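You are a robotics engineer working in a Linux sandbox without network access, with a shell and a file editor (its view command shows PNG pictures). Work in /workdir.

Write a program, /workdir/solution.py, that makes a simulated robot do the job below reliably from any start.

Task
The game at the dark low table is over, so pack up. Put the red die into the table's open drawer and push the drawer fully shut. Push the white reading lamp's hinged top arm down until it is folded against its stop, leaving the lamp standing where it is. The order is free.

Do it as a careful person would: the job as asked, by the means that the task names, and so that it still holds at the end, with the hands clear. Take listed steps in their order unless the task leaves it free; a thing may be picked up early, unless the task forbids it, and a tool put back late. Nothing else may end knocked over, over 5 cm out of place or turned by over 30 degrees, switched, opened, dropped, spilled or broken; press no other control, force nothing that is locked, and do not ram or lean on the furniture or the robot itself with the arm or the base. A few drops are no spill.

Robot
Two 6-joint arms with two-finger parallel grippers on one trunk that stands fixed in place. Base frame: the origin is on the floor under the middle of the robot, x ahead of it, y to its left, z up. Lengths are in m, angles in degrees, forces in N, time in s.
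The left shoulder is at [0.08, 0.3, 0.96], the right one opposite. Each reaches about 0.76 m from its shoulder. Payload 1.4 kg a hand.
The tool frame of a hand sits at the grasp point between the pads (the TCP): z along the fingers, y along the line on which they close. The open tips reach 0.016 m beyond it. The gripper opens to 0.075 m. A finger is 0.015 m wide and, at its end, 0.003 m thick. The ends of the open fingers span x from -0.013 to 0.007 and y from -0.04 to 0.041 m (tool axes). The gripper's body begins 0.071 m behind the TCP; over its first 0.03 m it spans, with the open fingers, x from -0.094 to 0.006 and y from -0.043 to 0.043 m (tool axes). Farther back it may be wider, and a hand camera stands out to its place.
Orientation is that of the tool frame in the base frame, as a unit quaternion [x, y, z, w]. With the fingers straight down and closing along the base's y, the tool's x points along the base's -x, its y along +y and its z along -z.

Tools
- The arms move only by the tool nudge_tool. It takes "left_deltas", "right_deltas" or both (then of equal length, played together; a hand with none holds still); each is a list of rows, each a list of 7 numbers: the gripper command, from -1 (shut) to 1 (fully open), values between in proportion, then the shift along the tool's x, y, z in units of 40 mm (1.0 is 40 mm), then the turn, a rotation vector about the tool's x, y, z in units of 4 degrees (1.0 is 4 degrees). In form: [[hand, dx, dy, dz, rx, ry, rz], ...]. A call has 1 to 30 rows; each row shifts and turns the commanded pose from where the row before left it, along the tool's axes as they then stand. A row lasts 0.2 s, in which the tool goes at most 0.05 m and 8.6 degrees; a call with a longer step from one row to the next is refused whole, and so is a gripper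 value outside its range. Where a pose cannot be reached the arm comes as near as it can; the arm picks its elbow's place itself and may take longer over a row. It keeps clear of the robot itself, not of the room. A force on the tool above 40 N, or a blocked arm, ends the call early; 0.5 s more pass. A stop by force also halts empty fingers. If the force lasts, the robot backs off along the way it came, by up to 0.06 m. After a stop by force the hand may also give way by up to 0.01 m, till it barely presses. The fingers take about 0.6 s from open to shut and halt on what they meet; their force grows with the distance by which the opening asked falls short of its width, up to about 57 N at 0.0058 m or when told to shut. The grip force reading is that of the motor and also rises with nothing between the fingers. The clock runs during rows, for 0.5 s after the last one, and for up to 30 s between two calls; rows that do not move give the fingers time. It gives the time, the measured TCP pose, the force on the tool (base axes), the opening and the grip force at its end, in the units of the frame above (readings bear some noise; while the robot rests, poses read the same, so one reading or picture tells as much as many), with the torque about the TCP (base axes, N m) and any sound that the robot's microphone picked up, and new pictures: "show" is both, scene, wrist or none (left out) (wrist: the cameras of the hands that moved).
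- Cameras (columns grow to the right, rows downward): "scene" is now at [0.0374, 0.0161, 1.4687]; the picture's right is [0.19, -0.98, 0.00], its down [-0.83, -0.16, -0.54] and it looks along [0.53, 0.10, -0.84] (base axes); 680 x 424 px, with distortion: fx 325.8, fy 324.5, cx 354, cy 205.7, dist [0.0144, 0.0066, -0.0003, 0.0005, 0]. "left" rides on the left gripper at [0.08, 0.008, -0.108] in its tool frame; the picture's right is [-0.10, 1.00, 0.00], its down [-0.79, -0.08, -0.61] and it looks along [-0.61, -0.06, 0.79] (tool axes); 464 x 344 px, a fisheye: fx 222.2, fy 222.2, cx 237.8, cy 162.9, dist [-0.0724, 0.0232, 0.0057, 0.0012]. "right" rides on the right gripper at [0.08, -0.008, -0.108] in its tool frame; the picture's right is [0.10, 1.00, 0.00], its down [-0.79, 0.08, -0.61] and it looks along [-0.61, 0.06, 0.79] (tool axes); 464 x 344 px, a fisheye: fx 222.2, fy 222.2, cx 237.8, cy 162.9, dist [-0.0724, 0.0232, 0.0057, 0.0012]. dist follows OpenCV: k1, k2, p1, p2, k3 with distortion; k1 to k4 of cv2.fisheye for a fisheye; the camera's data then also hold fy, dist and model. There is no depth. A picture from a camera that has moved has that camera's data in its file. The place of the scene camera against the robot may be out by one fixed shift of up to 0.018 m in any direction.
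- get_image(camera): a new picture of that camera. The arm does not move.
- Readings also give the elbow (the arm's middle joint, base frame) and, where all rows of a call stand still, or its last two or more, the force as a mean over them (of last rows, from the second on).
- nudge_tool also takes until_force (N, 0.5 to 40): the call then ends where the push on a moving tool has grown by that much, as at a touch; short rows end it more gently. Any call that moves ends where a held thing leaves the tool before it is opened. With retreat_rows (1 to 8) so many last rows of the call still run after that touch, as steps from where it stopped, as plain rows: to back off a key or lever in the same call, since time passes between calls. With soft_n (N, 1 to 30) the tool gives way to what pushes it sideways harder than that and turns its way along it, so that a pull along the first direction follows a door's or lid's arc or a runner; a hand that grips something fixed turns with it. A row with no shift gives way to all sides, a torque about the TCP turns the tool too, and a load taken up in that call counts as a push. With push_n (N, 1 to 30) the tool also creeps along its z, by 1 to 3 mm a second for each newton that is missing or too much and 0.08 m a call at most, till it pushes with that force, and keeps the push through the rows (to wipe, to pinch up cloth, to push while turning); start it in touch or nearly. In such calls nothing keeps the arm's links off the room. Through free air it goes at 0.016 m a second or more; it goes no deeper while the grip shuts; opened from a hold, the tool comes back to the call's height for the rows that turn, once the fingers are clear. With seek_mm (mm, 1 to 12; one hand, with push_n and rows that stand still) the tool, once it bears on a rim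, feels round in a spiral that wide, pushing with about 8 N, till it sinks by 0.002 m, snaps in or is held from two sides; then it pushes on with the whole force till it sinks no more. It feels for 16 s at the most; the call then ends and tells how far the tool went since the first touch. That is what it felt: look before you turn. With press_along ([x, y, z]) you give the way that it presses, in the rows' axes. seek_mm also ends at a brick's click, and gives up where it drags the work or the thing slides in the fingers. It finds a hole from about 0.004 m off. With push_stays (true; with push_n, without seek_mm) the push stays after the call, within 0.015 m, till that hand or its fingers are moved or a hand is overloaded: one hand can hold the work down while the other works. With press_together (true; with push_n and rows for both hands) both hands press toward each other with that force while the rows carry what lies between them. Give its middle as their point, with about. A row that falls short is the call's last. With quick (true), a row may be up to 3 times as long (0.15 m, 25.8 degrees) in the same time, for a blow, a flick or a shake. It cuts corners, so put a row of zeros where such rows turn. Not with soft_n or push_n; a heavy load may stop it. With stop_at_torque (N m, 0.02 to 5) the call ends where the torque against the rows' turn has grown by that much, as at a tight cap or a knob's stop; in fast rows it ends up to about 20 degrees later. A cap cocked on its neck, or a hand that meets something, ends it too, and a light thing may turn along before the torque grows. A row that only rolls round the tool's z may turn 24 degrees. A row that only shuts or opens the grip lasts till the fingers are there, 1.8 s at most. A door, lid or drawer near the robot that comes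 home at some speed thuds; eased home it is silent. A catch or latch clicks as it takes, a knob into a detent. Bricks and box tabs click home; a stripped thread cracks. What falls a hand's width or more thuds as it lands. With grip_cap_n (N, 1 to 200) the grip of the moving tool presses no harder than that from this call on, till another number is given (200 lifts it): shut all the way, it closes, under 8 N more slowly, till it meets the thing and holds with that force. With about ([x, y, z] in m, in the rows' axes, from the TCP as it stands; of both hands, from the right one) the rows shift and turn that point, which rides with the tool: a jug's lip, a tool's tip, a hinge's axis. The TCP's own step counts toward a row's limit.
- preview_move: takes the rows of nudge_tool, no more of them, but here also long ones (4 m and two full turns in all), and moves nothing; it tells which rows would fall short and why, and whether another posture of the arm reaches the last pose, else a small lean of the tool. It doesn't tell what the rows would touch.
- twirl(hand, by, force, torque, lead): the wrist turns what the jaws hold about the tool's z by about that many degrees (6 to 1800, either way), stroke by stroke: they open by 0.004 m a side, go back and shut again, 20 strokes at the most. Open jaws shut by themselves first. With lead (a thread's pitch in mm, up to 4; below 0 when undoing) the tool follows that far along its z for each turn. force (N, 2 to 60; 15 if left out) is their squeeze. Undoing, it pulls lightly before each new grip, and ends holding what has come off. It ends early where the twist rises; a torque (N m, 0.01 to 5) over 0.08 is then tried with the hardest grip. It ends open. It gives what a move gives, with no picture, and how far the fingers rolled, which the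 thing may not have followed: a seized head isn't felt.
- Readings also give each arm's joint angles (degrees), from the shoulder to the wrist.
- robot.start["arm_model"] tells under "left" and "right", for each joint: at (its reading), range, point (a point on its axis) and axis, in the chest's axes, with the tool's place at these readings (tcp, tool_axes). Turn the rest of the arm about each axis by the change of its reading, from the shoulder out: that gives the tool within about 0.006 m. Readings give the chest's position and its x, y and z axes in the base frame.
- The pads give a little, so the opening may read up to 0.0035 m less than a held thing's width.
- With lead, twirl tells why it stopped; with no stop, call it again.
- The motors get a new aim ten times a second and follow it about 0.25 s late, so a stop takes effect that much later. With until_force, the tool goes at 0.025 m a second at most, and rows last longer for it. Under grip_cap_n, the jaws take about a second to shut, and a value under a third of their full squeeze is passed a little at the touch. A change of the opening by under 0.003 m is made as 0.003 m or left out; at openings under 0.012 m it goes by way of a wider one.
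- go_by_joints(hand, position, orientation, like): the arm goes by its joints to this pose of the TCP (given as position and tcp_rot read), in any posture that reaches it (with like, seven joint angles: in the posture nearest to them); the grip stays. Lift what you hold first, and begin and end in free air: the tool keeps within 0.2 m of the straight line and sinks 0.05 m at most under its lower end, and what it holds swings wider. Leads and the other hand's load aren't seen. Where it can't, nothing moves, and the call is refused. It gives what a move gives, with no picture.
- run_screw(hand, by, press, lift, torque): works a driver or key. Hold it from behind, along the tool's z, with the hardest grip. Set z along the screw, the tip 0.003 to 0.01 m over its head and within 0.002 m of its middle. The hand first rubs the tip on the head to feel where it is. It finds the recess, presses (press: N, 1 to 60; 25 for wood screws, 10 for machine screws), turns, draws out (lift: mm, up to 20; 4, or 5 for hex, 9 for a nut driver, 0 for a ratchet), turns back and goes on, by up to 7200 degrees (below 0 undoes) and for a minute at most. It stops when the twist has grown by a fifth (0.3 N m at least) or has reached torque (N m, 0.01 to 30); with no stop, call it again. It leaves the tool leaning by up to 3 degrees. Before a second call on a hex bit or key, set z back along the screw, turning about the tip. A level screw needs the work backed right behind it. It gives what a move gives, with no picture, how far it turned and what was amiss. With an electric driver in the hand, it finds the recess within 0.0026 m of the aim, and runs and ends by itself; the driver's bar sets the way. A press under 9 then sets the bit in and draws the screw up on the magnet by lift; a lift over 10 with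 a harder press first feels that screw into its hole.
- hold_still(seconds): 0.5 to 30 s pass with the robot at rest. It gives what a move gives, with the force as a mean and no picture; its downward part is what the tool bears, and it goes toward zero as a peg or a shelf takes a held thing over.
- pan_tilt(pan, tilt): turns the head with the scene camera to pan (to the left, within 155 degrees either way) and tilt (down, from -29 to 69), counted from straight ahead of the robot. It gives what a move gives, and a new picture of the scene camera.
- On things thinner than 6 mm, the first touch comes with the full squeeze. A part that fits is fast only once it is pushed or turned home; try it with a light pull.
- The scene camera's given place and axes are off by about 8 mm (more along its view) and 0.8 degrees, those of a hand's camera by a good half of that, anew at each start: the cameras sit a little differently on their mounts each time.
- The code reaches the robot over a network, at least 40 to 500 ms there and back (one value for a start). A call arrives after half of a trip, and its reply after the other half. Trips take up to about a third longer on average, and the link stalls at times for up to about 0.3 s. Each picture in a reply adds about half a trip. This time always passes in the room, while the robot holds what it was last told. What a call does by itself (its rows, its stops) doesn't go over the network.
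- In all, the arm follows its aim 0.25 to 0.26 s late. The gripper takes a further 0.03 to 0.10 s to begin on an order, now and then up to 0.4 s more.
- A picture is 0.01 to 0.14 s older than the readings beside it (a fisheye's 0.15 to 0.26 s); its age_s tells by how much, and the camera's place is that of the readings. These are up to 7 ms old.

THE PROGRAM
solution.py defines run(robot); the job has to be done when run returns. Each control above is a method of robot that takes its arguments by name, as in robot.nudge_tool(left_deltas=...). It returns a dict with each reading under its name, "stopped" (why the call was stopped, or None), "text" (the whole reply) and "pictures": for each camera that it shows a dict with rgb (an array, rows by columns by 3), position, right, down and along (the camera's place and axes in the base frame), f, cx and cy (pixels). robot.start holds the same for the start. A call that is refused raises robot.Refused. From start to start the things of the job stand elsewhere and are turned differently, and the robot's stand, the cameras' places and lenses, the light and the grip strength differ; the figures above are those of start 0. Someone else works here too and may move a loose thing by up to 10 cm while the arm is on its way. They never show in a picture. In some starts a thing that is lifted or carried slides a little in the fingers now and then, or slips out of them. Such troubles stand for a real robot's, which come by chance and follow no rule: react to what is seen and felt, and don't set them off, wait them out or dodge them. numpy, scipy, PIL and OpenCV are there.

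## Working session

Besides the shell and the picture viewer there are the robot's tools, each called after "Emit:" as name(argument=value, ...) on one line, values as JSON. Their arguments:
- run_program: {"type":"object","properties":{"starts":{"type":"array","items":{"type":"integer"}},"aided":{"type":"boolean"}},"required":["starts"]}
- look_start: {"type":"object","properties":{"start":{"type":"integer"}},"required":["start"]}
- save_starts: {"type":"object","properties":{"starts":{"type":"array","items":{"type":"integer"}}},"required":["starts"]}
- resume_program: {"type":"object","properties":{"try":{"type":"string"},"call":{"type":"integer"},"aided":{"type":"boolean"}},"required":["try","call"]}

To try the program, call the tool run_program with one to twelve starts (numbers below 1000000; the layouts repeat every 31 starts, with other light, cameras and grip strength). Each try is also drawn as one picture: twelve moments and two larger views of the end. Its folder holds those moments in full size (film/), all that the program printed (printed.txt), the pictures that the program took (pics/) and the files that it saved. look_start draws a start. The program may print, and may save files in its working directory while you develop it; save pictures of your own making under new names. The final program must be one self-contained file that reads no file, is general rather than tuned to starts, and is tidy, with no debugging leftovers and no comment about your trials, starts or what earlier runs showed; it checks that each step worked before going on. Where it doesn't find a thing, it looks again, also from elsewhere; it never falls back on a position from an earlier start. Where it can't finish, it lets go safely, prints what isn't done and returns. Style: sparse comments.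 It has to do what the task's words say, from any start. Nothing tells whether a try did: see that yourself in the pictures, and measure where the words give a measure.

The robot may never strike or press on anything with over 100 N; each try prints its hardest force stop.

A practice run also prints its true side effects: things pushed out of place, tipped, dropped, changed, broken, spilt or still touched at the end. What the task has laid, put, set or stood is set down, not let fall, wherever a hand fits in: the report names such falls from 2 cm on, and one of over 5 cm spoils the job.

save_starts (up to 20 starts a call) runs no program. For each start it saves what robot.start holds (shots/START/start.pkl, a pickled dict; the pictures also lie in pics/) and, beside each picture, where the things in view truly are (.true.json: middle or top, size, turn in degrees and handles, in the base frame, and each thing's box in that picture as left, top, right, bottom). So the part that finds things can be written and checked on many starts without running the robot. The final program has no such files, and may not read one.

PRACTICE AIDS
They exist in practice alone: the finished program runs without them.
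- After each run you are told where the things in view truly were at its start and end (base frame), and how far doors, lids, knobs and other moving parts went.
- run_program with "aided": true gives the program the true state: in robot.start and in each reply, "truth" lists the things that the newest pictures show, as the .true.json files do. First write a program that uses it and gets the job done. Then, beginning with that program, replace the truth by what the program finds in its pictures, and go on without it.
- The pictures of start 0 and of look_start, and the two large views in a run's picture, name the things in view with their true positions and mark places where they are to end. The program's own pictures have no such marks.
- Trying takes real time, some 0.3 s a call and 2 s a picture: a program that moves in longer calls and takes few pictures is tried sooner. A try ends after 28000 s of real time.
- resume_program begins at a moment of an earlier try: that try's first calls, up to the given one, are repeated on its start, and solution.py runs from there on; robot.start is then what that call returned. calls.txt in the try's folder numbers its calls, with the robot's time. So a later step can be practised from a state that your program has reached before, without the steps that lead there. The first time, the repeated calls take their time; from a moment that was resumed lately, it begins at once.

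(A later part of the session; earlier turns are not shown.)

Emit:
run_program(starts=[6,26,27,10,15,21], aided=true)

```text
start 6: the program ran to its end; ended at 212 s after 168 calls; force stops 0; side effects: none; picture: runs/018_start6/film.png
truly, at the start (base frame, m): dice middle [0.7, -0.16, 0.763], turned -48.0 degrees; inside of the low table drawer top [0.621, -0.199, 0.673], turned -135.0 degrees; low table drawer middle [0.598, -0.176, 0.683], slid to 0.12 (shut 0.0, open 0.22); reading lamp head middle [0.578, -0.298, 1.047], turned to -0.0 degrees (shut -86.0, open 0.0); reading lamp middle [0.62, -0.34, 0.905], turned -135.0 degrees; coaster middle [0.628, -0.122, 0.676], turned -135.0 degrees
truly, at the end (base frame, m): low table drawer middle [0.682, -0.261, 0.683], slid to 0.0 (shut 0.0, open 0.22); reading lamp head middle [0.635, -0.356, 0.962], turned to -86.0 degrees (shut -86.0, open 0.0)
truly, parts that move: low table drawer slides from 0 (shut) to 220 (open) mm: 120 at the start, -0 to 120 on the way, 0 at the end; reading lamp head turns from -86 (shut) to 0 (open) degrees: -0 at the start, -86 to -0 on the way, -86 at the end; reading lamp key slides from 0 (shut) to 1 (open) mm: -0 at the start, -0 to -0 on the way, -0 at the end
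lamp [ 0.184 -0.1    1.047] 0.0 -0.0 | 
lamp [ 0.186 -0.101  1.047] 2.0 -60.6 | 49.9 t1.1 L21 r176 55.6 t1.0 L22 r176 61.5 t0.9 L28 r177
lamp [ 0.186 -0.101  1.047] 2.0 -86.0 | 87.2 t1.3 L78 r182 87.5 t1.4 L85 r182 88.2 t1.5 L67 r181
die [0.088 0.084 0.763]
rest [ 5.4  0.8 11.6]
rest [ 1.5 -0.4  8.7]
die [-0.025 -0.039  0.681]
drawer 0.0 True -130:0N z-1 -106:1N z-3 -93:4N z-1 -69:5N z5 -39:5N z2 -7:5N z2 19:6N z-1 20:11N z-2 21:16N z-1 21:14N z-1 21:16N z-1 22:18N z-1
True True True

start 26: the program ran to its end; ended at 201 s after 159 calls; force stops 0; side effects: none; picture: runs/018_start26/film.png
truly, at the start (base frame, m): dice middle [0.585, -0.056, 0.763], turned -54.0 degrees; low table drawer middle [0.447, -0.202, 0.683], slid to 0.12 (shut 0.0, open 0.22); reading lamp head middle [0.519, -0.302, 1.047], turned to -0.0 degrees (shut -86.0, open 0.0); reading lamp key middle [0.542, -0.269, 0.776], slid to -0.0 (shut 0.0, open 0.001); coaster middle [0.43, -0.142, 0.676], turned -90.0 degrees; reading lamp middle [0.578, -0.302, 0.905], turned -90.0 degrees; low table middle [0.798, -0.202, 0.632], turned -90.0 degrees
truly, at the end (base frame, m): low table drawer middle [0.567, -0.202, 0.683], slid to 0.0 (shut 0.0, open 0.22); reading lamp head middle [0.6, -0.303, 0.962], turned to -86.0 degrees (shut -86.0, open 0.0)
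truly, parts that move: low table drawer slides from 0 (shut) to 220 (open) mm: 120 at the start, -0 to 120 on the way, 0 at the end; reading lamp head turns from -86 (shut) to 0 (open) degrees: -0 at the start, -86 to -0 on the way, -86 at the end; reading lamp key slides from 0 (shut) to 1 (open) mm: -0 at the start, -0 to -0 on the way, -0 at the end
lamp [ 0.185 -0.1    1.047] 0.0 -0.0 | 
lamp [ 0.186 -0.101  1.047] 3.0 -59.0 | 52.5 t1.6 L26 r177 57.3 t1.5 L38 r177 60.5 t1.6 L51 r178
lamp [ 0.186 -0.101  1.047] 3.0 -86.0 | 87.4 t1.8 L73 r182 87.5 t1.9 L79 r182 88.1 t2.0 L86 r181
die [0.165 0.146 0.763]
rest [1.2 0.2 7.1]
die [-0.016 -0.043  0.681]
drawer 0.0 True -131:0N z-1 -109:2N z-2 -108:7N z-2 -100:11N z-1 -64:10N z5 -32:9N z-5 -3:10N z-0 15:12N z-2 16:17N z-1 16:22N z-1 16:19N z-1 16:20N z-1 16:22N z-1
True True True

start 27: the program ran to its end; ended at 241 s after 162 calls; force stops 0; side effects: none; picture: runs/018_start27/film.png
truly, at the start (base frame, m): dice middle [0.634, -0.332, 0.763], turned 124.0 degrees; inside of the low table drawer top [0.55, -0.27, 0.673], turned -135.0 degrees; low table drawer middle [0.527, -0.247, 0.683], slid to 0.12 (shut 0.0, open 0.22); reading lamp head middle [0.507, -0.368, 1.047], turned to -0.0 degrees (shut -86.0, open 0.0); reading lamp middle [0.549, -0.41, 0.905], turned -135.0 degrees; reading lamp key middle [0.547, -0.362, 0.776], slid to -0.0 (shut 0.0, open 0.001)
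truly, at the end (base frame, m): low table drawer middle [0.612, -0.332, 0.683], slid to 0.0 (shut 0.0, open 0.22); reading lamp head middle [0.563, -0.425, 0.962], turned to -86.0 degrees (shut -86.0, open 0.0); reading lamp middle [0.549, -0.41, 0.905], turned -135.0 degrees; reading lamp key middle [0.546, -0.362, 0.776], slid to -0.0 (shut 0.0, open 0.001)
truly, parts that move: low table drawer slides from 0 (shut) to 220 (open) mm: 120 at the start, -0 to 120 on the way, 0 at the end; reading lamp head turns from -86 (shut) to 0 (open) degrees: -0 at the start, -86 to -0 on the way, -86 at the end; reading lamp key slides from 0 (shut) to 1 (open) mm: -0 at the start, -0 to -0 on the way, -0 at the end
lamp [ 0.184 -0.1    1.047] 0.0 -0.0 | 
lamp [ 0.184 -0.1    1.047] 0.0 -60.7 | 53.3 t1.3 L21 r179 58.2 t1.3 L28 r179 60.6 t1.3 L35 r180
lamp [ 0.184 -0.1    1.047] 0.0 -86.0 | 87.5 t1.3 L73 r179 87.9 t1.4 L80 r179 88.7 t1.4 L62 r177
die [0.163 0.016 0.763]
Trying again: the die has been moved ([('put_die', 682), ('pick', 633)], [])
die [0.255 0.008 0.763]
rest [ 2.2 -0.5  4. ]
die [-0.028 -0.04   0.681]
drawer 0.0 True -130:0N z-1 -107:1N z-3 -89:3N z-0 -66:5N z3 -37:5N z1 -6:5N z2 16:6N z-1 17:11N z-1 18:17N z-1 17:15N z-1 18:17N z-1 18:18N z-1
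True True True

start 10: the program ran to its end; ended at 265 s after 174 calls; force stops 0; side effects: none; picture: runs/018_start10/film.png
truly, at the start (base frame, m): dice middle [0.52, -0.023, 0.763], turned -70.0 degrees; inside of the low table drawer top [0.55, -0.058, 0.673], turned -135.0 degrees; low table drawer middle [0.527, -0.035, 0.683], slid to 0.12 (shut 0.0, open 0.22); reading lamp head middle [0.507, -0.156, 1.047], turned to -0.0 degrees (shut -86.0, open 0.0); reading lamp middle [0.549, -0.198, 0.905], turned -135.0 degrees; reading lamp key middle [0.547, -0.15, 0.776], slid to -0.0 (shut 0.0, open 0.001); coaster middle [0.557, 0.02, 0.676], turned -135.0 degrees; bolster middle [0.535, -0.52, 0.582]; low table middle [0.775, -0.283, 0.632], turned -135.0 degrees
truly, at the end (base frame, m): dice middle [0.55, -0.119, 0.681], turned -133.0 degrees; low table drawer middle [0.612, -0.12, 0.683], slid to 0.0 (shut 0.0, open 0.22); reading lamp head middle [0.561, -0.212, 0.962], turned to -86.0 degrees (shut -86.0, open 0.0)
truly, parts that move: low table drawer slides from 0 (shut) to 220 (open) mm: 120 at the start, -0 to 120 on the way, 0 at the end; reading lamp head turns from -86 (shut) to 0 (open) degrees: -0 at the start, -86 to -0 on the way, -86 at the end; reading lamp key slides from 0 (shut) to 1 (open) mm: -0 at the start, -0 to -0 on the way, -0 at the end
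lamp [ 0.184 -0.1    1.047] 0.0 -0.0 | 
lamp [ 0.183 -0.1    1.047] 2.0 -60.9 | 51.5 t2.1 L73 r182 55.5 t2.1 L77 r183 60.7 t2.0 L82 r184
lamp [ 0.182 -0.101  1.047] 3.0 -83.5 | 80.6 t1.6 L79 r171 84.8 t1.6 L81 r169 89.4 t1.6 L86 r167
lamp [ 0.182 -0.101  1.047] 3.0 -86.0 | 85.8 t1.2 L72 r178 88.8 t1.2 L70 r176 89.9 t1.3 L80 r175
die [0.014 0.004 0.763]
rest [0.3 0.5 3.1]
die [-0.017 -0.044  0.681]
drawer 0.0 True -130:0N z1 -98:0N z1 -91:4N z0 -74:7N z0 -48:7N z0 -20:7N z1 10:7N z1 30:9N z0 30:15N z1 32:20N z1 31:16N z1 31:18N z1 32:20N z1
True True True

start 15: the program ran to its end; ended at 201 s after 151 calls; force stops 0; side effects: none; picture: runs/018_start15/film.png
truly, at the start (base frame, m): dice middle [0.597, -0.229, 0.763], turned 130.0 degrees; inside of the low table drawer top [0.479, -0.199, 0.673], turned -135.0 degrees; low table drawer middle [0.456, -0.176, 0.683], slid to 0.12 (shut 0.0, open 0.22); reading lamp head middle [0.436, -0.298, 1.047], turned to -0.0 degrees (shut -86.0, open 0.0); reading lamp middle [0.478, -0.34, 0.905], turned -135.0 degrees; bolster middle [0.464, -0.661, 0.582]; reading lamp key middle [0.476, -0.291, 0.776], slid to -0.0 (shut 0.0, open 0.001)
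truly, at the end (base frame, m): low table drawer middle [0.541, -0.261, 0.683], slid to 0.0 (shut 0.0, open 0.22); reading lamp head middle [0.492, -0.353, 0.962], turned to -86.0 degrees (shut -86.0, open 0.0); reading lamp middle [0.478, -0.339, 0.905], turned -135.0 degrees; reading lamp key middle [0.476, -0.291, 0.776], slid to -0.0 (shut 0.0, open 0.001)
truly, parts that move: low table drawer slides from 0 (shut) to 220 (open) mm: 120 at the start, -0 to 120 on the way, 0 at the end; reading lamp head turns from -86 (shut) to 0 (open) degrees: -0 at the start, -86 to -0 on the way, -86 at the end; reading lamp key slides from 0 (shut) to 1 (open) mm: -0 at the start, -0 to -0 on the way, -0 at the end
lamp [ 0.184 -0.1    1.047] 0.0 -0.0 | 
lamp [ 0.184 -0.1    1.047] -0.0 -60.5 | 53.0 t1.8 L22 r179 57.4 t1.7 L28 r180 60.8 t1.8 L37 r180
lamp [ 0.184 -0.1    1.047] -0.0 -86.0 | 86.8 t1.7 L85 r180 87.4 t1.7 L74 r179 88.4 t1.8 L82 r179
die [0.164 0.062 0.763]
rest [ 3.1 -0.3 10.2]
die [-0.019 -0.04   0.681]
drawer 0.0 True -130:0N z-1 -107:1N z-3 -97:5N z-1 -73:6N z2 -47:7N z3 -18:7N z0 12:7N z-1 15:12N z-2 17:17N z-2 17:17N z-2 17:19N z-2 17:20N z-2
True True True

start 21: the program ran to its end; ended at 243 s after 161 calls; force stops 0; side effects: none; picture: runs/018_start21/film.png
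truly, at the start (base frame, m): dice middle [0.558, -0.07, 0.763], turned -38.0 degrees; inside of the low table drawer top [0.479, -0.129, 0.673], turned -135.0 degrees; low table drawer middle [0.456, -0.105, 0.683], slid to 0.12 (shut 0.0, open 0.22); reading lamp head middle [0.436, -0.227, 1.047], turned to -0.0 degrees (shut -86.0, open 0.0); reading lamp middle [0.478, -0.269, 0.905], turned -135.0 degrees; reading lamp key middle [0.476, -0.221, 0.776], slid to -0.0 (shut 0.0, open 0.001); coaster middle [0.486, -0.051, 0.676], turned -135.0 degrees; low table middle [0.705, -0.354, 0.632], turned -135.0 degrees; bolster middle [0.464, -0.59, 0.582]
truly, at the end (base frame, m): dice middle [0.487, -0.183, 0.681], turned -141.0 degrees; low table drawer middle [0.541, -0.19, 0.683], slid to 0.0 (shut 0.0, open 0.22); reading lamp head middle [0.493, -0.282, 0.962], turned to -85.9 degrees (shut -86.0, open 0.0); reading lamp middle [0.479, -0.267, 0.905], turned -137.0 degrees
truly, parts that move: low table drawer slides from 0 (shut) to 220 (open) mm: 120 at the start, -0 to 120 on the way, 0 at the end; reading lamp head turns from -86 (shut) to 0 (open) degrees: -0 at the start, -86 to -0 on the way, -85.9 at the end; reading lamp key slides from 0 (shut) to 1 (open) mm: -0 at the start, -0 to -0 on the way, -0 at the end
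lamp [ 0.184 -0.099  1.047] 0.0 -0.0 | 
lamp [ 0.184 -0.099  1.047] -1.0 -59.8 | 52.4 t1.0 L36 r177 56.2 t1.0 L43 r178 60.1 t1.0 L53 r178
lamp [ 0.183 -0.099  1.047] -2.0 -85.9 | 82.8 t0.7 L88 r166 86.8 t0.7 L79 r164 88.6 t0.8 L81 r162
die [0.073 0.097 0.763]
rest [ 0.3  0.1 -0. ]
die [-0.017 -0.033  0.681]
drawer 0.0 True -131:0N z0 -103:1N z-3 -92:4N z-0 -67:5N z5 -38:5N z1 -7:5N z1 22:5N z-0 26:10N z-3 27:15N z-3 27:15N z-3 27:17N z-1 28:18N z-0
True True True
```

Emit:
run_program(starts=[1,2,4,14,17,18,19,22,28,38,57,70], aided=true)

```text
start 1: the program ran to its end; ended at 216 s after 156 calls; force stops 0; side effects: none; picture: runs/019_start1/film.png
truly, at the start (base frame, m): dice middle [0.45, 0.182, 0.763], turned 111.0 degrees; inside of the low table drawer top [0.553, 0.055, 0.673], turned -45.0 degrees; low table drawer middle [0.53, 0.032, 0.683], slid to 0.12 (shut 0.0, open 0.22); reading lamp head middle [0.651, 0.012, 1.047], turned to -0.0 degrees (shut -86.0, open 0.0); coaster middle [0.475, 0.062, 0.676], turned -45.0 degrees; reading lamp key middle [0.645, 0.052, 0.776], slid to -0.0 (shut 0.0, open 0.001); reading lamp middle [0.693, 0.054, 0.905], turned -45.0 degrees; low table middle [0.778, 0.28, 0.632], turned -45.0 degrees
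truly, at the end (base frame, m): dice middle [0.709, 0.155, 0.681], turned -121.0 degrees; low table drawer middle [0.615, 0.117, 0.683], slid to 0.0 (shut 0.0, open 0.22); reading lamp head middle [0.709, 0.066, 0.962], turned to -86.0 degrees (shut -86.0, open 0.0)
truly, parts that move: low table drawer slides from 0 (shut) to 220 (open) mm: 120 at the start, -0 to 120 on the way, 0 at the end; reading lamp head turns from -86 (shut) to 0 (open) degrees: -0 at the start, -86 to -0 on the way, -86 at the end; reading lamp key slides from 0 (shut) to 1 (open) mm: -0 at the start, -0 to -0 on the way, -0 at the end
lamp [ 0.184 -0.1    1.047] 0.0 -0.0 | 
lamp [ 0.183 -0.1    1.047] 1.0 -58.2 | 53.5 t1.7 L70 r184 57.4 t1.7 L83 r185 60.9 t1.7 L78 r185
lamp [ 0.184 -0.102  1.047] 4.0 -86.0 | 82.1 t1.6 L85 r178 85.4 t1.7 L87 r178 89.2 t1.7 L86 r177
die [0.077 0.163 0.763]
rest [ 0.8 -0.2  0.8]
die [ 0.12  -0.04   0.681]
drawer 0.0 True -129:0N z1 -100:0N z2 -83:2N z0 -60:4N z1 -33:4N z1 0:4N z2 28:4N z2 29:9N z2 30:15N z3 29:13N z2 30:15N z3 30:16N z2
True True True

start 2: the program crashed; ended at 216 s after 147 calls; force stops 1, the hardest at 40 N; side effects: low table is still touched; picture: runs/019_start2/film.png
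truly, at the start (base frame, m): dice middle [0.552, 0.124, 0.763], turned 3.0 degrees; inside of the low table drawer top [0.624, -0.016, 0.673], turned -45.0 degrees; low table drawer middle [0.6, -0.039, 0.683], slid to 0.12 (shut 0.0, open 0.22); reading lamp head middle [0.722, -0.059, 1.047], turned to -0.0 degrees (shut -86.0, open 0.0); coaster middle [0.546, -0.008, 0.676], turned -45.0 degrees; cushion middle [0.543, 0.559, 0.564]
truly, at the end (base frame, m): dice middle [0.685, -0.014, 0.681], turned 43.0 degrees; low table drawer middle [0.685, 0.046, 0.683], slid to 0.0 (shut 0.0, open 0.22); reading lamp head middle [0.779, 0.002, 0.962], turned to -85.8 degrees (shut -86.0, open 0.0); reading lamp middle [0.764, -0.011, 0.905], turned -50.0 degrees; coaster middle [0.631, 0.076, 0.676], turned -45.0 degrees; low table middle [0.849, 0.21, 0.632], turned -45.0 degrees; bolster middle [1.085, -0.031, 0.582]
truly, parts that move: low table drawer slides from 0 (shut) to 220 (open) mm: 120 at the start, -0 to 120 on the way, 0 at the end; reading lamp head turns from -86 (shut) to 0 (open) degrees: -0 at the start, -85.8 to -0 on the way, -85.8 at the end; reading lamp key slides from 0 (shut) to 1 (open) mm: -0 at the start, -0 to -0 on the way, -0 at the end
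lamp [ 0.184 -0.099  1.047] 0.0 -0.0 | 
lamp [ 0.184 -0.099  1.047] -2.0 -57.5 | 52.0 t1.8 L81 r179 56.7 t1.8 L77 r180 61.2 t1.8 L80 r180
Trying again: stopped in row 1 (right hand): the arm was blocked; the commanded pose is now the measured one ([('fold_lamp', 623), ('fold_stroke', 612), ('move', 216)], ['74.7 t1.4 L79 r183', '78.5 t1.4 L73 r182', '82.5 t1.4 L79 r182', '86.8 t1.4 L83 r182', '87.5 t1.4 L89 r183', '87.7 t1.5 L91 r183'])
lamp [ 0.188 -0.098  1.047] -5.0 -85.8 | 86.8 t1.4 L83 r182 87.5 t1.4 L89 r183 87.7 t1.5 L91 r183
die [0.107 0.15  0.763]
rest [1.  1.3 7.4]
die [-0.016 -0.042  0.681]
Trying again: stopped in row 1 (right hand): the force on the tool passed its limit at 40 N (the readings are from after the stop); the commanded pose is now the measured one ([('shut_drawer', 718), ('move', 216), ('follow', 211)], ['18:6N z1', '18:8N z2', '18:9N z2', '19:11N z2', '19:13N z2', '19:15N z2'])
Traceback (most recent call last):
  File "solution.py", line 739, in run
    print(job.keep_at(job.fold_lamp, 6), job.keep_at(job.put_die, 6), job.keep_at(job.shut_drawer, 4))
                                                                      ~~~~~~~~~~~^^^^^^^^^^^^^^^^^^^^
  File "solution.py", line 730, in keep_at
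    self.withdraw()
    ~~~~~~~~~~~~~^^
  File "solution.py", line 564, in withdraw
    arm.travel(arm.rest_posture(), self.room())
    ~~~~~~~~~~^^^^^^^^^^^^^^^^^^^^^^^^^^^^^^^^^
  File "solution.py", line 250, in travel
    self.follow(*forward(self.name, route(self.name, self.posture(), goal, self.gap, boxes, margin))[:2])
    ~~~~~~~~~~~^^^^^^^^^^^^^^^^^^^^^^^^^^^^^^^^^^^^^^^^^^^^^^^^^^^^^^^^^^^^^^^^^^^^^^^^^^^^^^^^^^^^^^^^^^
  File "solution.py", line 211, in follow
    raise Trouble(reply["stopped"] or "out of the arm's reach")
<run_path>.Trouble: stopped in row 12 (right hand): the arm was blocked (hand on something outside); the commanded pose is now the measured one

start 4: the program ran to its end; ended at 197 s after 145 calls; force stops 0; side effects: none; picture: runs/019_start4/film.png
truly, at the start (base frame, m): dice middle [0.568, 0.103, 0.763], turned 139.0 degrees; inside of the low table drawer top [0.553, 0.055, 0.673], turned -45.0 degrees; low table drawer middle [0.53, 0.032, 0.683], slid to 0.12 (shut 0.0, open 0.22); reading lamp head middle [0.651, 0.012, 1.047], turned to -0.0 degrees (shut -86.0, open 0.0); coaster middle [0.475, 0.062, 0.676], turned -45.0 degrees; reading lamp middle [0.693, 0.054, 0.905], turned -45.0 degrees; low table middle [0.778, 0.28, 0.632], turned -45.0 degrees
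truly, at the end (base frame, m): dice middle [0.627, 0.055, 0.681], turned 134.0 degrees; low table drawer middle [0.615, 0.117, 0.683], slid to 0.0 (shut 0.0, open 0.22); reading lamp head middle [0.708, 0.067, 0.962], turned to -85.9 degrees (shut -86.0, open 0.0)
truly, parts that move: low table drawer slides from 0 (shut) to 220 (open) mm: 120 at the start, -0 to 120 on the way, 0 at the end; reading lamp head turns from -86 (shut) to 0 (open) degrees: -0 at the start, -86 to -0 on the way, -85.9 at the end; reading lamp key slides from 0 (shut) to 1 (open) mm: -0 at the start, -0 to -0 on the way, -0 at the end
lamp [ 0.184 -0.1    1.047] 0.0 -0.0 | 
lamp [ 0.184 -0.1    1.047] 1.0 -61.7 | 55.2 t1.0 L49 r175 58.9 t1.0 L58 r175 60.9 t1.0 L64 r176
lamp [ 0.183 -0.101  1.047] 2.0 -85.9 | 84.6 t1.0 L79 r176 87.5 t1.1 L80 r174 88.8 t1.1 L71 r173
die [0.104 0.023 0.763]
rest [1.8 1.2 7.2]
die [-0.008 -0.052  0.681]
drawer 0.0 True -129:0N z2 -108:2N z-0 -91:4N z-0 -66:5N z0 -37:5N z-0 -9:5N z0 12:7N z-0 12:12N z1 13:18N z1 13:14N z0 13:16N z1 13:18N z1
True True True

start 14: the program ran to its end; ended at 253 s after 164 calls; force stops 0; side effects: none; picture: runs/019_start14/film.png
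truly, at the start (base frame, m): dice middle [0.687, -0.092, 0.763], turned -17.0 degrees; inside of the low table drawer top [0.621, -0.199, 0.673], turned -135.0 degrees; low table drawer middle [0.598, -0.176, 0.683], slid to 0.12 (shut 0.0, open 0.22); reading lamp head middle [0.578, -0.298, 1.047], turned to -0.0 degrees (shut -86.0, open 0.0); reading lamp key middle [0.617, -0.291, 0.776], slid to -0.0 (shut 0.0, open 0.001); reading lamp middle [0.62, -0.34, 0.905], turned -135.0 degrees; coaster middle [0.628, -0.122, 0.676], turned -135.0 degrees
truly, at the end (base frame, m): low table drawer middle [0.682, -0.261, 0.683], slid to 0.0 (shut 0.0, open 0.22); reading lamp head middle [0.607, -0.33, 0.972], turned to -60.8 degrees (shut -86.0, open 0.0)
truly, parts that move: low table drawer slides from 0 (shut) to 220 (open) mm: 120 at the start, -0 to 120 on the way, 0 at the end; reading lamp head turns from -86 (shut) to 0 (open) degrees: -0 at the start, -60.8 to -0 on the way, -60.8 at the end; reading lamp key slides from 0 (shut) to 1 (open) mm: -0 at the start, -0 to -0 on the way, -0 at the end
lamp [ 0.184 -0.1    1.047] 0.0 -0.0 | 
Trying again: out of the arm's reach ([('fold_lamp', 623), ('fold_stroke', 586), ('go', 548)], [])
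lamp [ 0.184 -0.1    1.047] 0.0 -0.0 | 
Trying again: out of the arm's reach ([('fold_lamp', 623), ('fold_stroke', 586), ('go', 548)], [])
lamp [ 0.184 -0.1    1.047] 0.0 -0.0 | 
Trying again: out of the arm's reach ([('fold_lamp', 623), ('fold_stroke', 586), ('go', 548)], [])
lamp [ 0.184 -0.1    1.047] 0.0 -0.0 | 
Trying again: out of the arm's reach ([('fold_lamp', 623), ('fold_stroke', 586), ('go', 548)], [])
lamp [ 0.184 -0.1    1.047] 0.0 -0.0 | 
Trying again: out of the arm's reach ([('fold_lamp', 623), ('fold_stroke', 586), ('go', 548)], [])
lamp [ 0.184 -0.1    1.047] 0.0 -0.0 | 
die [0.03  0.123 0.763]
rest [4.2 1.2 4.2]
rest [2.8 0.6 4.3]
die [-0.027 -0.039  0.681]
drawer 0.0 True 0.0 t0.3 L3 r178 0.8 t0.9 L26 r177 5.1 t1.3 L29 r176 14.8 t1.5 L27 r175 25.1 t1.5 L30 r174 36.6 t1.6 L28 r174 49.2 t1.5 L31 r174 -132:0N z2 -106:1N z-4 -89:3N z-0 -64:4N z5 -35:4N z1 -3:4N z1 22:5N z1 24:10N z1 25:15N z1 25:14N z1 25:15N z1 25:17N z1
False True True

start 17: the program ran to its end; ended at 209 s after 151 calls; force stops 0; side effects: none; picture: runs/019_start17/film.png
truly, at the start (base frame, m): dice middle [0.653, 0.074, 0.763], turned -60.0 degrees; inside of the low table drawer top [0.55, -0.058, 0.673], turned -135.0 degrees; low table drawer middle [0.527, -0.035, 0.683], slid to 0.12 (shut 0.0, open 0.22); reading lamp head middle [0.507, -0.156, 1.047], turned to -0.0 degrees (shut -86.0, open 0.0); reading lamp middle [0.549, -0.198, 0.905], turned -135.0 degrees; reading lamp key middle [0.547, -0.15, 0.776], slid to -0.0 (shut 0.0, open 0.001); coaster middle [0.557, 0.02, 0.676], turned -135.0 degrees; bolster middle [0.535, -0.52, 0.582]; low table middle [0.775, -0.283, 0.632], turned -135.0 degrees
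truly, at the end (base frame, m): dice middle [0.547, -0.113, 0.681], turned -84.0 degrees; low table drawer middle [0.612, -0.12, 0.683], slid to 0.0 (shut 0.0, open 0.22); reading lamp head middle [0.563, -0.212, 0.962], turned to -86.0 degrees (shut -86.0, open 0.0)
truly, parts that move: low table drawer slides from 0 (shut) to 220 (open) mm: 120 at the start, -0 to 120 on the way, 0 at the end; reading lamp head turns from -86 (shut) to 0 (open) degrees: -0 at the start, -86 to -0 on the way, -86 at the end; reading lamp key slides from 0 (shut) to 1 (open) mm: -0 at the start, -0 to -0 on the way, -0 at the end
lamp [ 0.184 -0.1    1.047] 0.0 -0.0 | 
lamp [ 0.183 -0.1    1.047] 0.0 -61.6 | 52.6 t1.2 L41 r178 56.5 t1.2 L48 r178 60.5 t1.2 L58 r179
lamp [ 0.183 -0.1    1.047] 0.0 -86.0 | 86.2 t1.0 L80 r184 87.6 t1.1 L70 r182 88.4 t1.1 L80 r182
die [0.039 0.166 0.763]
rest [ 1.1 -0.7 10.1]
die [-0.023 -0.042  0.681]
drawer 0.0 True -130:0N z1 -102:0N z1 -92:4N z1 -68:5N z1 -40:6N z1 -8:5N z1 20:6N z1 22:11N z1 23:16N z2 22:14N z2 23:16N z2 23:18N z2
True True True

start 18: the program ran to its end; ended at 233 s after 156 calls; force stops 0; side effects: none; picture: runs/019_start18/film.png
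truly, at the start (base frame, m): dice middle [0.441, 0.185, 0.763], turned 50.0 degrees; inside of the low table drawer top [0.553, -0.016, 0.673], turned -45.0 degrees; low table drawer middle [0.53, -0.039, 0.683], slid to 0.12 (shut 0.0, open 0.22); reading lamp head middle [0.651, -0.059, 1.047], turned to -0.0 degrees (shut -86.0, open 0.0); coaster middle [0.475, -0.008, 0.676], turned -45.0 degrees; reading lamp key middle [0.645, -0.019, 0.776], slid to -0.0 (shut 0.0, open 0.001); cushion middle [0.472, 0.559, 0.564]; low table middle [0.778, 0.21, 0.632], turned -45.0 degrees; reading lamp middle [0.693, -0.017, 0.905], turned -45.0 degrees
truly, at the end (base frame, m): dice middle [0.61, -0.022, 0.681], turned 46.0 degrees; low table drawer middle [0.615, 0.046, 0.683], slid to 0.0 (shut 0.0, open 0.22); reading lamp head middle [0.707, -0.004, 0.962], turned to -86.0 degrees (shut -86.0, open 0.0)
truly, parts that move: low table drawer slides from 0 (shut) to 220 (open) mm: 120 at the start, -0 to 120 on the way, 0 at the end; reading lamp head turns from -86 (shut) to 0 (open) degrees: -0 at the start, -86 to -0 on the way, -86 at the end; reading lamp key slides from 0 (shut) to 1 (open) mm: -0 at the start, -0 to -0 on the way, -0 at the end
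lamp [ 0.184 -0.1    1.047] 0.0 -0.0 | 
lamp [ 0.183 -0.1    1.047] 0.0 -61.7 | 55.0 t1.9 L78 r182 59.5 t1.8 L83 r183 62.4 t1.8 L81 r183
lamp [ 0.182 -0.101  1.047] 2.0 -86.0 | 82.6 t1.6 L71 r180 85.7 t1.7 L72 r180 88.2 t1.7 L87 r179
die [0.122 0.221 0.763]
rest [1.7 1.7 8.7]
die [-0.024 -0.044  0.681]
drawer 0.0 True -128:0N z1 -102:1N z1 -87:3N z1 -61:4N z2 -32:4N z2 1:4N z1 21:6N z1 21:11N z2 22:16N z2 22:13N z2 22:14N z2 22:16N z2
True True True

start 19: the program ran to its end; ended at 246 s after 179 calls; force stops 0; side effects: none; picture: runs/019_start19/film.png
truly, at the start (base frame, m): dice middle [0.531, 0.207, 0.763], turned 83.0 degrees; inside of the low table drawer top [0.624, -0.016, 0.673], turned -45.0 degrees; low table drawer middle [0.6, -0.039, 0.683], slid to 0.12 (shut 0.0, open 0.22); reading lamp head middle [0.722, -0.059, 1.047], turned to -0.0 degrees (shut -86.0, open 0.0); coaster middle [0.546, -0.008, 0.676], turned -45.0 degrees; cushion middle [0.543, 0.559, 0.564]; reading lamp key middle [0.716, -0.019, 0.776], slid to -0.0 (shut 0.0, open 0.001)
truly, at the end (base frame, m): dice middle [0.821, 0.02, 0.681], turned -137.0 degrees; low table drawer middle [0.685, 0.046, 0.683], slid to 0.0 (shut 0.0, open 0.22); reading lamp head middle [0.777, -0.003, 0.962], turned to -85.9 degrees (shut -86.0, open 0.0)
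truly, parts that move: low table drawer slides from 0 (shut) to 220 (open) mm: 120 at the start, -0 to 120 on the way, 0 at the end; reading lamp head turns from -86 (shut) to 0 (open) degrees: -0 at the start, -86 to -0 on the way, -85.9 at the end; reading lamp key slides from 0 (shut) to 1 (open) mm: -0 at the start, -0 to -0 on the way, -0 at the end
lamp [ 0.184 -0.099  1.047] 0.0 -0.0 | 
lamp [ 0.183 -0.1    1.047] 0.0 -60.7 | 53.9 t1.1 L58 r176 57.9 t1.1 L66 r177 61.4 t1.1 L75 r177
lamp [ 0.182 -0.099  1.047] -1.0 -85.9 | 79.1 t0.8 L83 r163 83.7 t0.8 L87 r162 88.5 t0.8 L85 r160
die [0.151 0.223 0.763]
rest [-0.2 -0.5  1. ]
die [0.043 0.13  0.763]
rest [1.5 0.9 8.9]
die [ 0.104 -0.114  0.681]
drawer 0.0 True -129:0N z0 -106:1N z0 -87:3N z1 -60:4N z1 -29:4N z1 2:3N z1 11:7N z1 12:12N z1 12:12N z1 12:14N z1 13:16N z2
True True True

start 22: the program ran to its end; ended at 260 s after 189 calls; force stops 0; side effects: none; picture: runs/019_start22/film.png
truly, at the start (base frame, m): dice middle [0.619, -0.047, 0.763], turned -79.0 degrees; low table drawer middle [0.6, -0.18, 0.683], slid to 0.12 (shut 0.0, open 0.22); reading lamp head middle [0.722, -0.2, 1.047], turned to -0.0 degrees (shut -86.0, open 0.0); coaster middle [0.546, -0.15, 0.676], turned -45.0 degrees; reading lamp key middle [0.716, -0.16, 0.776], slid to -0.0 (shut 0.0, open 0.001); cushion middle [0.543, 0.417, 0.564]; reading lamp middle [0.764, -0.158, 0.905], turned -45.0 degrees
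truly, at the end (base frame, m): low table drawer middle [0.685, -0.095, 0.683], slid to 0.0 (shut 0.0, open 0.22); reading lamp head middle [0.775, -0.144, 0.962], turned to -84.9 degrees (shut -86.0, open 0.0)
truly, parts that move: low table drawer slides from 0 (shut) to 220 (open) mm: 120 at the start, -0 to 120 on the way, 0 at the end; reading lamp head turns from -86 (shut) to 0 (open) degrees: -0 at the start, -84.9 to -0 on the way, -84.9 at the end; reading lamp key slides from 0 (shut) to 1 (open) mm: -0 at the start, -0 to -0 on the way, -0 at the end
lamp [ 0.183 -0.1    1.047] 0.0 -0.0 | 
lamp [ 0.183 -0.1    1.047] 0.0 -58.9 | 54.2 t1.9 L77 r184 58.1 t1.9 L81 r184 61.1 t1.9 L80 r185
lamp [ 0.183 -0.098  1.047] -4.0 -81.4 | 80.2 t1.7 L82 r177 84.4 t1.7 L86 r176 89.3 t1.6 L80 r171
lamp [ 0.184 -0.098  1.047] -4.0 -84.3 | 84.3 t1.2 L72 r178 87.6 t1.2 L74 r177 89.3 t1.3 L83 r178
Trying again: stopped in row 2 (right hand): the arm was blocked; the commanded pose is now the measured one ([('fold_lamp', 623), ('fold_stroke', 612), ('move', 216)], ['84.3 t0.9 L12 r175', '87.3 t0.9 L71 r175'])
lamp [ 0.183 -0.098  1.047] -4.0 -84.9 | 84.3 t0.9 L12 r175 87.3 t0.9 L71 r175
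die [0.134 0.081 0.763]
rest [3.3 0.9 1.2]
die [ 0.142 -0.047  0.681]
drawer 0.0 True -130:0N z-1 -102:0N z1 -94:4N z-1 -75:6N z-1 -50:7N z-1 -24:8N z-0 6:8N z-1 23:10N z-1 24:16N z-0 25:21N z-0 24:17N z-1 24:19N z-0 25:21N z-0
True True True

start 28: the program ran to its end; ended at 252 s after 167 calls; force stops 0; side effects: none; picture: runs/019_start28/film.png
truly, at the start (base frame, m): dice middle [0.65, -0.067, 0.763], turned -51.0 degrees; inside of the low table drawer top [0.479, -0.129, 0.673], turned -135.0 degrees; low table drawer middle [0.456, -0.105, 0.683], slid to 0.12 (shut 0.0, open 0.22); reading lamp head middle [0.436, -0.227, 1.047], turned to -0.0 degrees (shut -86.0, open 0.0); reading lamp middle [0.478, -0.269, 0.905], turned -135.0 degrees; reading lamp key middle [0.476, -0.221, 0.776], slid to -0.0 (shut 0.0, open 0.001); coaster middle [0.486, -0.051, 0.676], turned -135.0 degrees; low table middle [0.705, -0.354, 0.632], turned -135.0 degrees; bolster middle [0.464, -0.59, 0.582]
truly, at the end (base frame, m): dice middle [0.477, -0.184, 0.681], turned -136.0 degrees; low table drawer middle [0.541, -0.19, 0.683], slid to 0.0 (shut 0.0, open 0.22); reading lamp head middle [0.493, -0.281, 0.962], turned to -86.0 degrees (shut -86.0, open 0.0); reading lamp middle [0.479, -0.266, 0.905], turned -138.0 degrees; reading lamp key middle [0.479, -0.218, 0.776], slid to -0.0 (shut 0.0, open 0.001)
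truly, parts that move: low table drawer slides from 0 (shut) to 220 (open) mm: 120 at the start, -0 to 120 on the way, 0 at the end; reading lamp head turns from -86 (shut) to 0 (open) degrees: -0 at the start, -86 to -0 on the way, -86 at the end; reading lamp key slides from 0 (shut) to 1 (open) mm: -0 at the start, -0 to -0 on the way, -0 at the end
lamp [ 0.184 -0.099  1.047] 0.0 -0.0 | 
lamp [ 0.183 -0.1    1.047] -1.0 -59.3 | 52.2 t1.4 L51 r179 56.8 t1.4 L64 r179 60.3 t1.4 L79 r181
lamp [ 0.183 -0.099  1.047] -3.0 -86.0 | 83.4 t1.6 L78 r183 86.7 t1.6 L77 r182 88.4 t1.7 L89 r182
die [0.136 0.164 0.763]
rest [2.6 1.  6. ]
die [-0.023 -0.041  0.681]
drawer 0.0 True -131:0N z1 -111:2N z-3 -99:5N z-0 -75:6N z1 -46:7N z3 -18:7N z1 9:7N z-1 11:12N z-5 12:18N z-1 12:18N z-1 12:19N z-1 13:21N z-0
True True True

start 38: the program ran to its end; ended at 250 s after 169 calls; force stops 0; side effects: none; picture: runs/019_start38/film.png
truly, at the start (base frame, m): dice middle [0.532, 0.301, 0.763], turned 162.0 degrees; inside of the low table drawer top [0.553, 0.126, 0.673], turned -45.0 degrees; low table drawer middle [0.53, 0.103, 0.683], slid to 0.12 (shut 0.0, open 0.22); reading lamp head middle [0.651, 0.083, 1.047], turned to -0.0 degrees (shut -86.0, open 0.0); coaster middle [0.475, 0.133, 0.676], turned -45.0 degrees; reading lamp key middle [0.645, 0.122, 0.776], slid to -0.0 (shut 0.0, open 0.001); reading lamp middle [0.693, 0.125, 0.905], turned -45.0 degrees; low table middle [0.778, 0.351, 0.632], turned -45.0 degrees
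truly, at the end (base frame, m): dice middle [0.686, 0.198, 0.681], turned 149.0 degrees; low table drawer middle [0.615, 0.187, 0.683], slid to 0.0 (shut 0.0, open 0.22); reading lamp head middle [0.704, 0.135, 0.962], turned to -84.8 degrees (shut -86.0, open 0.0)
truly, parts that move: low table drawer slides from 0 (shut) to 220 (open) mm: 120 at the start, -0 to 120 on the way, 0 at the end; reading lamp head turns from -86 (shut) to 0 (open) degrees: -0 at the start, -84.8 to -0 on the way, -84.8 at the end; reading lamp key slides from 0 (shut) to 1 (open) mm: -0 at the start, -0 to -0 on the way, -0 at the end
lamp [ 0.184 -0.1    1.047] 0.0 -0.0 | 
lamp [ 0.183 -0.1    1.047] 1.0 -58.5 | 53.2 t1.5 L78 r184 56.9 t1.6 L83 r184 62.1 t1.5 L86 r175
lamp [ 0.182 -0.101  1.047] 0.0 -83.8 | 80.4 t1.4 L81 r186 84.0 t1.4 L86 r186 87.4 t1.4 L114 r159
lamp [ 0.181 -0.1    1.047] -2.0 -84.8 | 83.8 t1.0 L10 r177 88.7 t0.9 L112 r152
die [0.168 0.139 0.763]
rest [-0.8 -0.3  0.5]
die [ 0.084 -0.043  0.681]
drawer 0.0 True -130:0N z1 -103:1N z-2 -88:3N z-0 -65:4N z4 -38:5N z0 -7:5N z1 17:6N z-1 19:11N z-0 20:16N z-0 19:15N z-0 20:16N z-0 20:18N z-0
True True True

start 57: the program ran to its end; ended at 243 s after 157 calls; force stops 0; side effects: none; picture: runs/019_start57/film.png
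truly, at the start (base frame, m): dice middle [0.585, -0.056, 0.763], turned -54.0 degrees; low table drawer middle [0.447, -0.202, 0.683], slid to 0.12 (shut 0.0, open 0.22); reading lamp head middle [0.519, -0.302, 1.047], turned to -0.0 degrees (shut -86.0, open 0.0); reading lamp key middle [0.542, -0.269, 0.776], slid to -0.0 (shut 0.0, open 0.001); coaster middle [0.43, -0.142, 0.676], turned -90.0 degrees; reading lamp middle [0.578, -0.302, 0.905], turned -90.0 degrees; low table middle [0.798, -0.202, 0.632], turned -90.0 degrees
truly, at the end (base frame, m): low table drawer middle [0.567, -0.202, 0.683], slid to 0.0 (shut 0.0, open 0.22); reading lamp head middle [0.6, -0.304, 0.962], turned to -85.8 degrees (shut -86.0, open 0.0)
truly, parts that move: low table drawer slides from 0 (shut) to 220 (open) mm: 120 at the start, -0 to 120 on the way, 0 at the end; reading lamp head turns from -86 (shut) to 0 (open) degrees: -0 at the start, -86 to -0 on the way, -85.8 at the end; reading lamp key slides from 0 (shut) to 1 (open) mm: -0 at the start, -0 to -0 on the way, -0 at the end
lamp [ 0.185 -0.1    1.047] 0.0 -0.0 | 
lamp [ 0.186 -0.101  1.047] 3.0 -60.2 | 53.1 t1.1 L20 r178 57.8 t1.1 L29 r178 61.0 t1.1 L36 r179
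lamp [ 0.186 -0.102  1.047] 3.0 -85.8 | 87.4 t1.6 L66 r178 87.7 t1.6 L72 r178 88.3 t1.7 L79 r178
die [0.165 0.146 0.763]
rest [ 1.7  0.9 11. ]
die [-0.018 -0.043  0.681]
drawer 0.0 True -131:0N z0 -109:2N z-0 -108:7N z-0 -97:10N z1 -67:10N z0 -37:10N z-0 -5:10N z1 15:12N z-4 16:17N z-3 16:22N z-2 16:19N z-3 16:20N z-3 16:22N z-2
True True True

start 70: the program ran to its end; ended at 256 s after 183 calls; force stops 0; side effects: none; picture: runs/019_start70/film.png
truly, at the start (base frame, m): dice middle [0.585, -0.058, 0.763], turned -155.0 degrees; low table drawer middle [0.497, -0.152, 0.683], slid to 0.12 (shut 0.0, open 0.22); reading lamp head middle [0.569, -0.252, 1.047], turned to -0.0 degrees (shut -86.0, open 0.0); reading lamp key middle [0.592, -0.219, 0.776], slid to -0.0 (shut 0.0, open 0.001); coaster middle [0.48, -0.092, 0.676], turned -90.0 degrees; reading lamp middle [0.628, -0.252, 0.905], turned -90.0 degrees
truly, at the end (base frame, m): low table drawer middle [0.617, -0.152, 0.683], slid to 0.0 (shut 0.0, open 0.22); reading lamp head middle [0.648, -0.252, 0.962], turned to -86.0 degrees (shut -86.0, open 0.0)
truly, parts that move: low table drawer slides from 0 (shut) to 220 (open) mm: 120 at the start, -0 to 120 on the way, 0 at the end; reading lamp head turns from -86 (shut) to 0 (open) degrees: -0 at the start, -86 to -0 on the way, -86 at the end; reading lamp key slides from 0 (shut) to 1 (open) mm: -0 at the start, -0 to -0 on the way, -0 at the end
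lamp [ 0.185 -0.1    1.047] 0.0 -0.0 | 
lamp [ 0.184 -0.1    1.047] -1.0 -60.3 | 52.7 t1.8 L33 r179 57.7 t1.7 L43 r181 60.2 t1.8 L58 r181
lamp [ 0.184 -0.1    1.047] -1.0 -86.0 | 86.9 t1.9 L85 r187 87.8 t2.0 L64 r186 89.0 t2.0 L73 r185
die [0.115 0.094 0.763]
Trying again: the die has been moved ([('put_die', 682), ('pick', 633)], [])
die [0.133 0.025 0.763]
rest [ 2.3 -0.1  0.6]
die [-0.024 -0.038  0.681]
drawer 0.0 True -130:0N z-0 -102:0N z0 -92:4N z-2 -63:4N z1 -34:4N z1 -3:4N z-0 23:5N z-1 25:10N z-1 26:15N z-1 25:13N z-1 26:15N z-1 26:17N z-0
True True True
```

View /workdir/runs/019_start2/film.png

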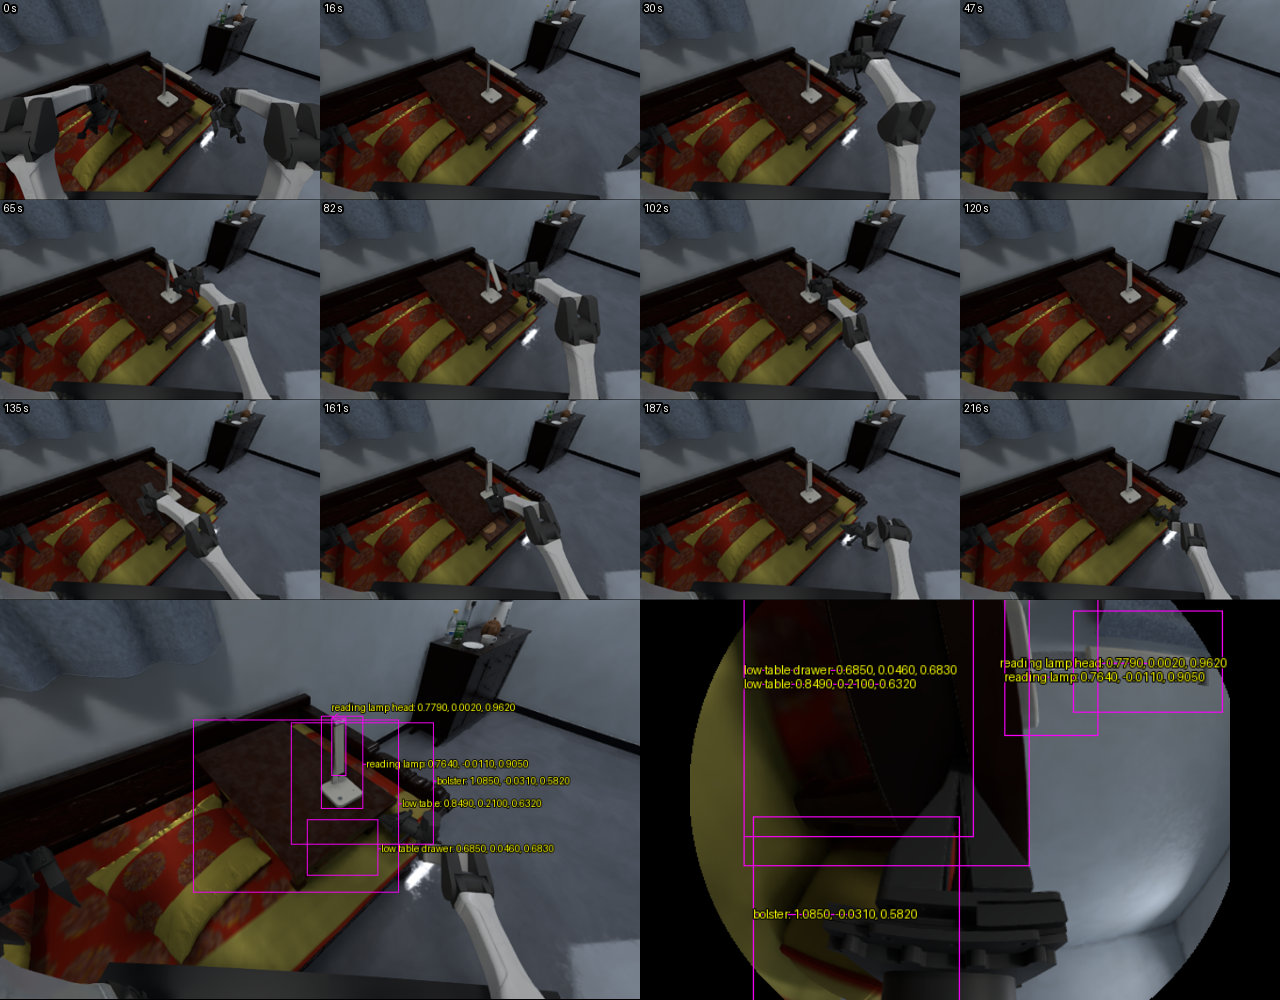

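```bash
cd /workdir; tail -32 runs/019_start2/calls.txt | cut -c1-300; ls runs/019_start2/film; head -12 runs/019_start14/calls.txt
```

```text
116 170.3 s nudge_tool
117 176.5 s nudge_tool
118 177.4 s go_by_joints
119 177.6 s get_image
120 185.1 s nudge_tool
121 186.1 s nudge_tool
122 187.1 s nudge_tool
123 188.2 s nudge_tool
124 189.4 s nudge_tool
125 190.5 s nudge_tool
126 191.5 s nudge_tool
127 192.4 s nudge_tool
128 193.5 s nudge_tool
129 194.4 s nudge_tool
130 195.3 s nudge_tool
131 196.5 s nudge_tool
132 197.6 s nudge_tool
133 198.8 s nudge_tool
134 199.9 s nudge_tool
135 201.1 s nudge_tool
136 202.2 s nudge_tool
137 203.3 s nudge_tool
138 204.5 s nudge_tool
139 205.6 s nudge_tool
140 206.8 s nudge_tool
141 207.7 s nudge_tool
142 208.6 s nudge_tool
143 209.6 s nudge_tool
144 210.5 s nudge_tool
145 211.4 s nudge_tool
146 212.7 s nudge_tool
147 216.0 s nudge_tool
00_0s.png
01_16s.png
02_30s.png
03_47s.png
04_65s.png
05_82s.png
06_102s.png
07_120s.png
08_135s.png
09_161s.png
10_187s.png
11_216s.png
1 1.7 s nudge_tool
2 4.2 s nudge_tool
3 5.1 s go_by_joints
4 6.5 s nudge_tool
5 8.8 s nudge_tool
6 9.7 s go_by_joints
7 11.1 s pan_tilt
8 12.4 s hold_still
9 12.7 s get_image
10 14.1 s hold_still
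11 14.3 s get_image
12 15.8 s pan_tilt
```

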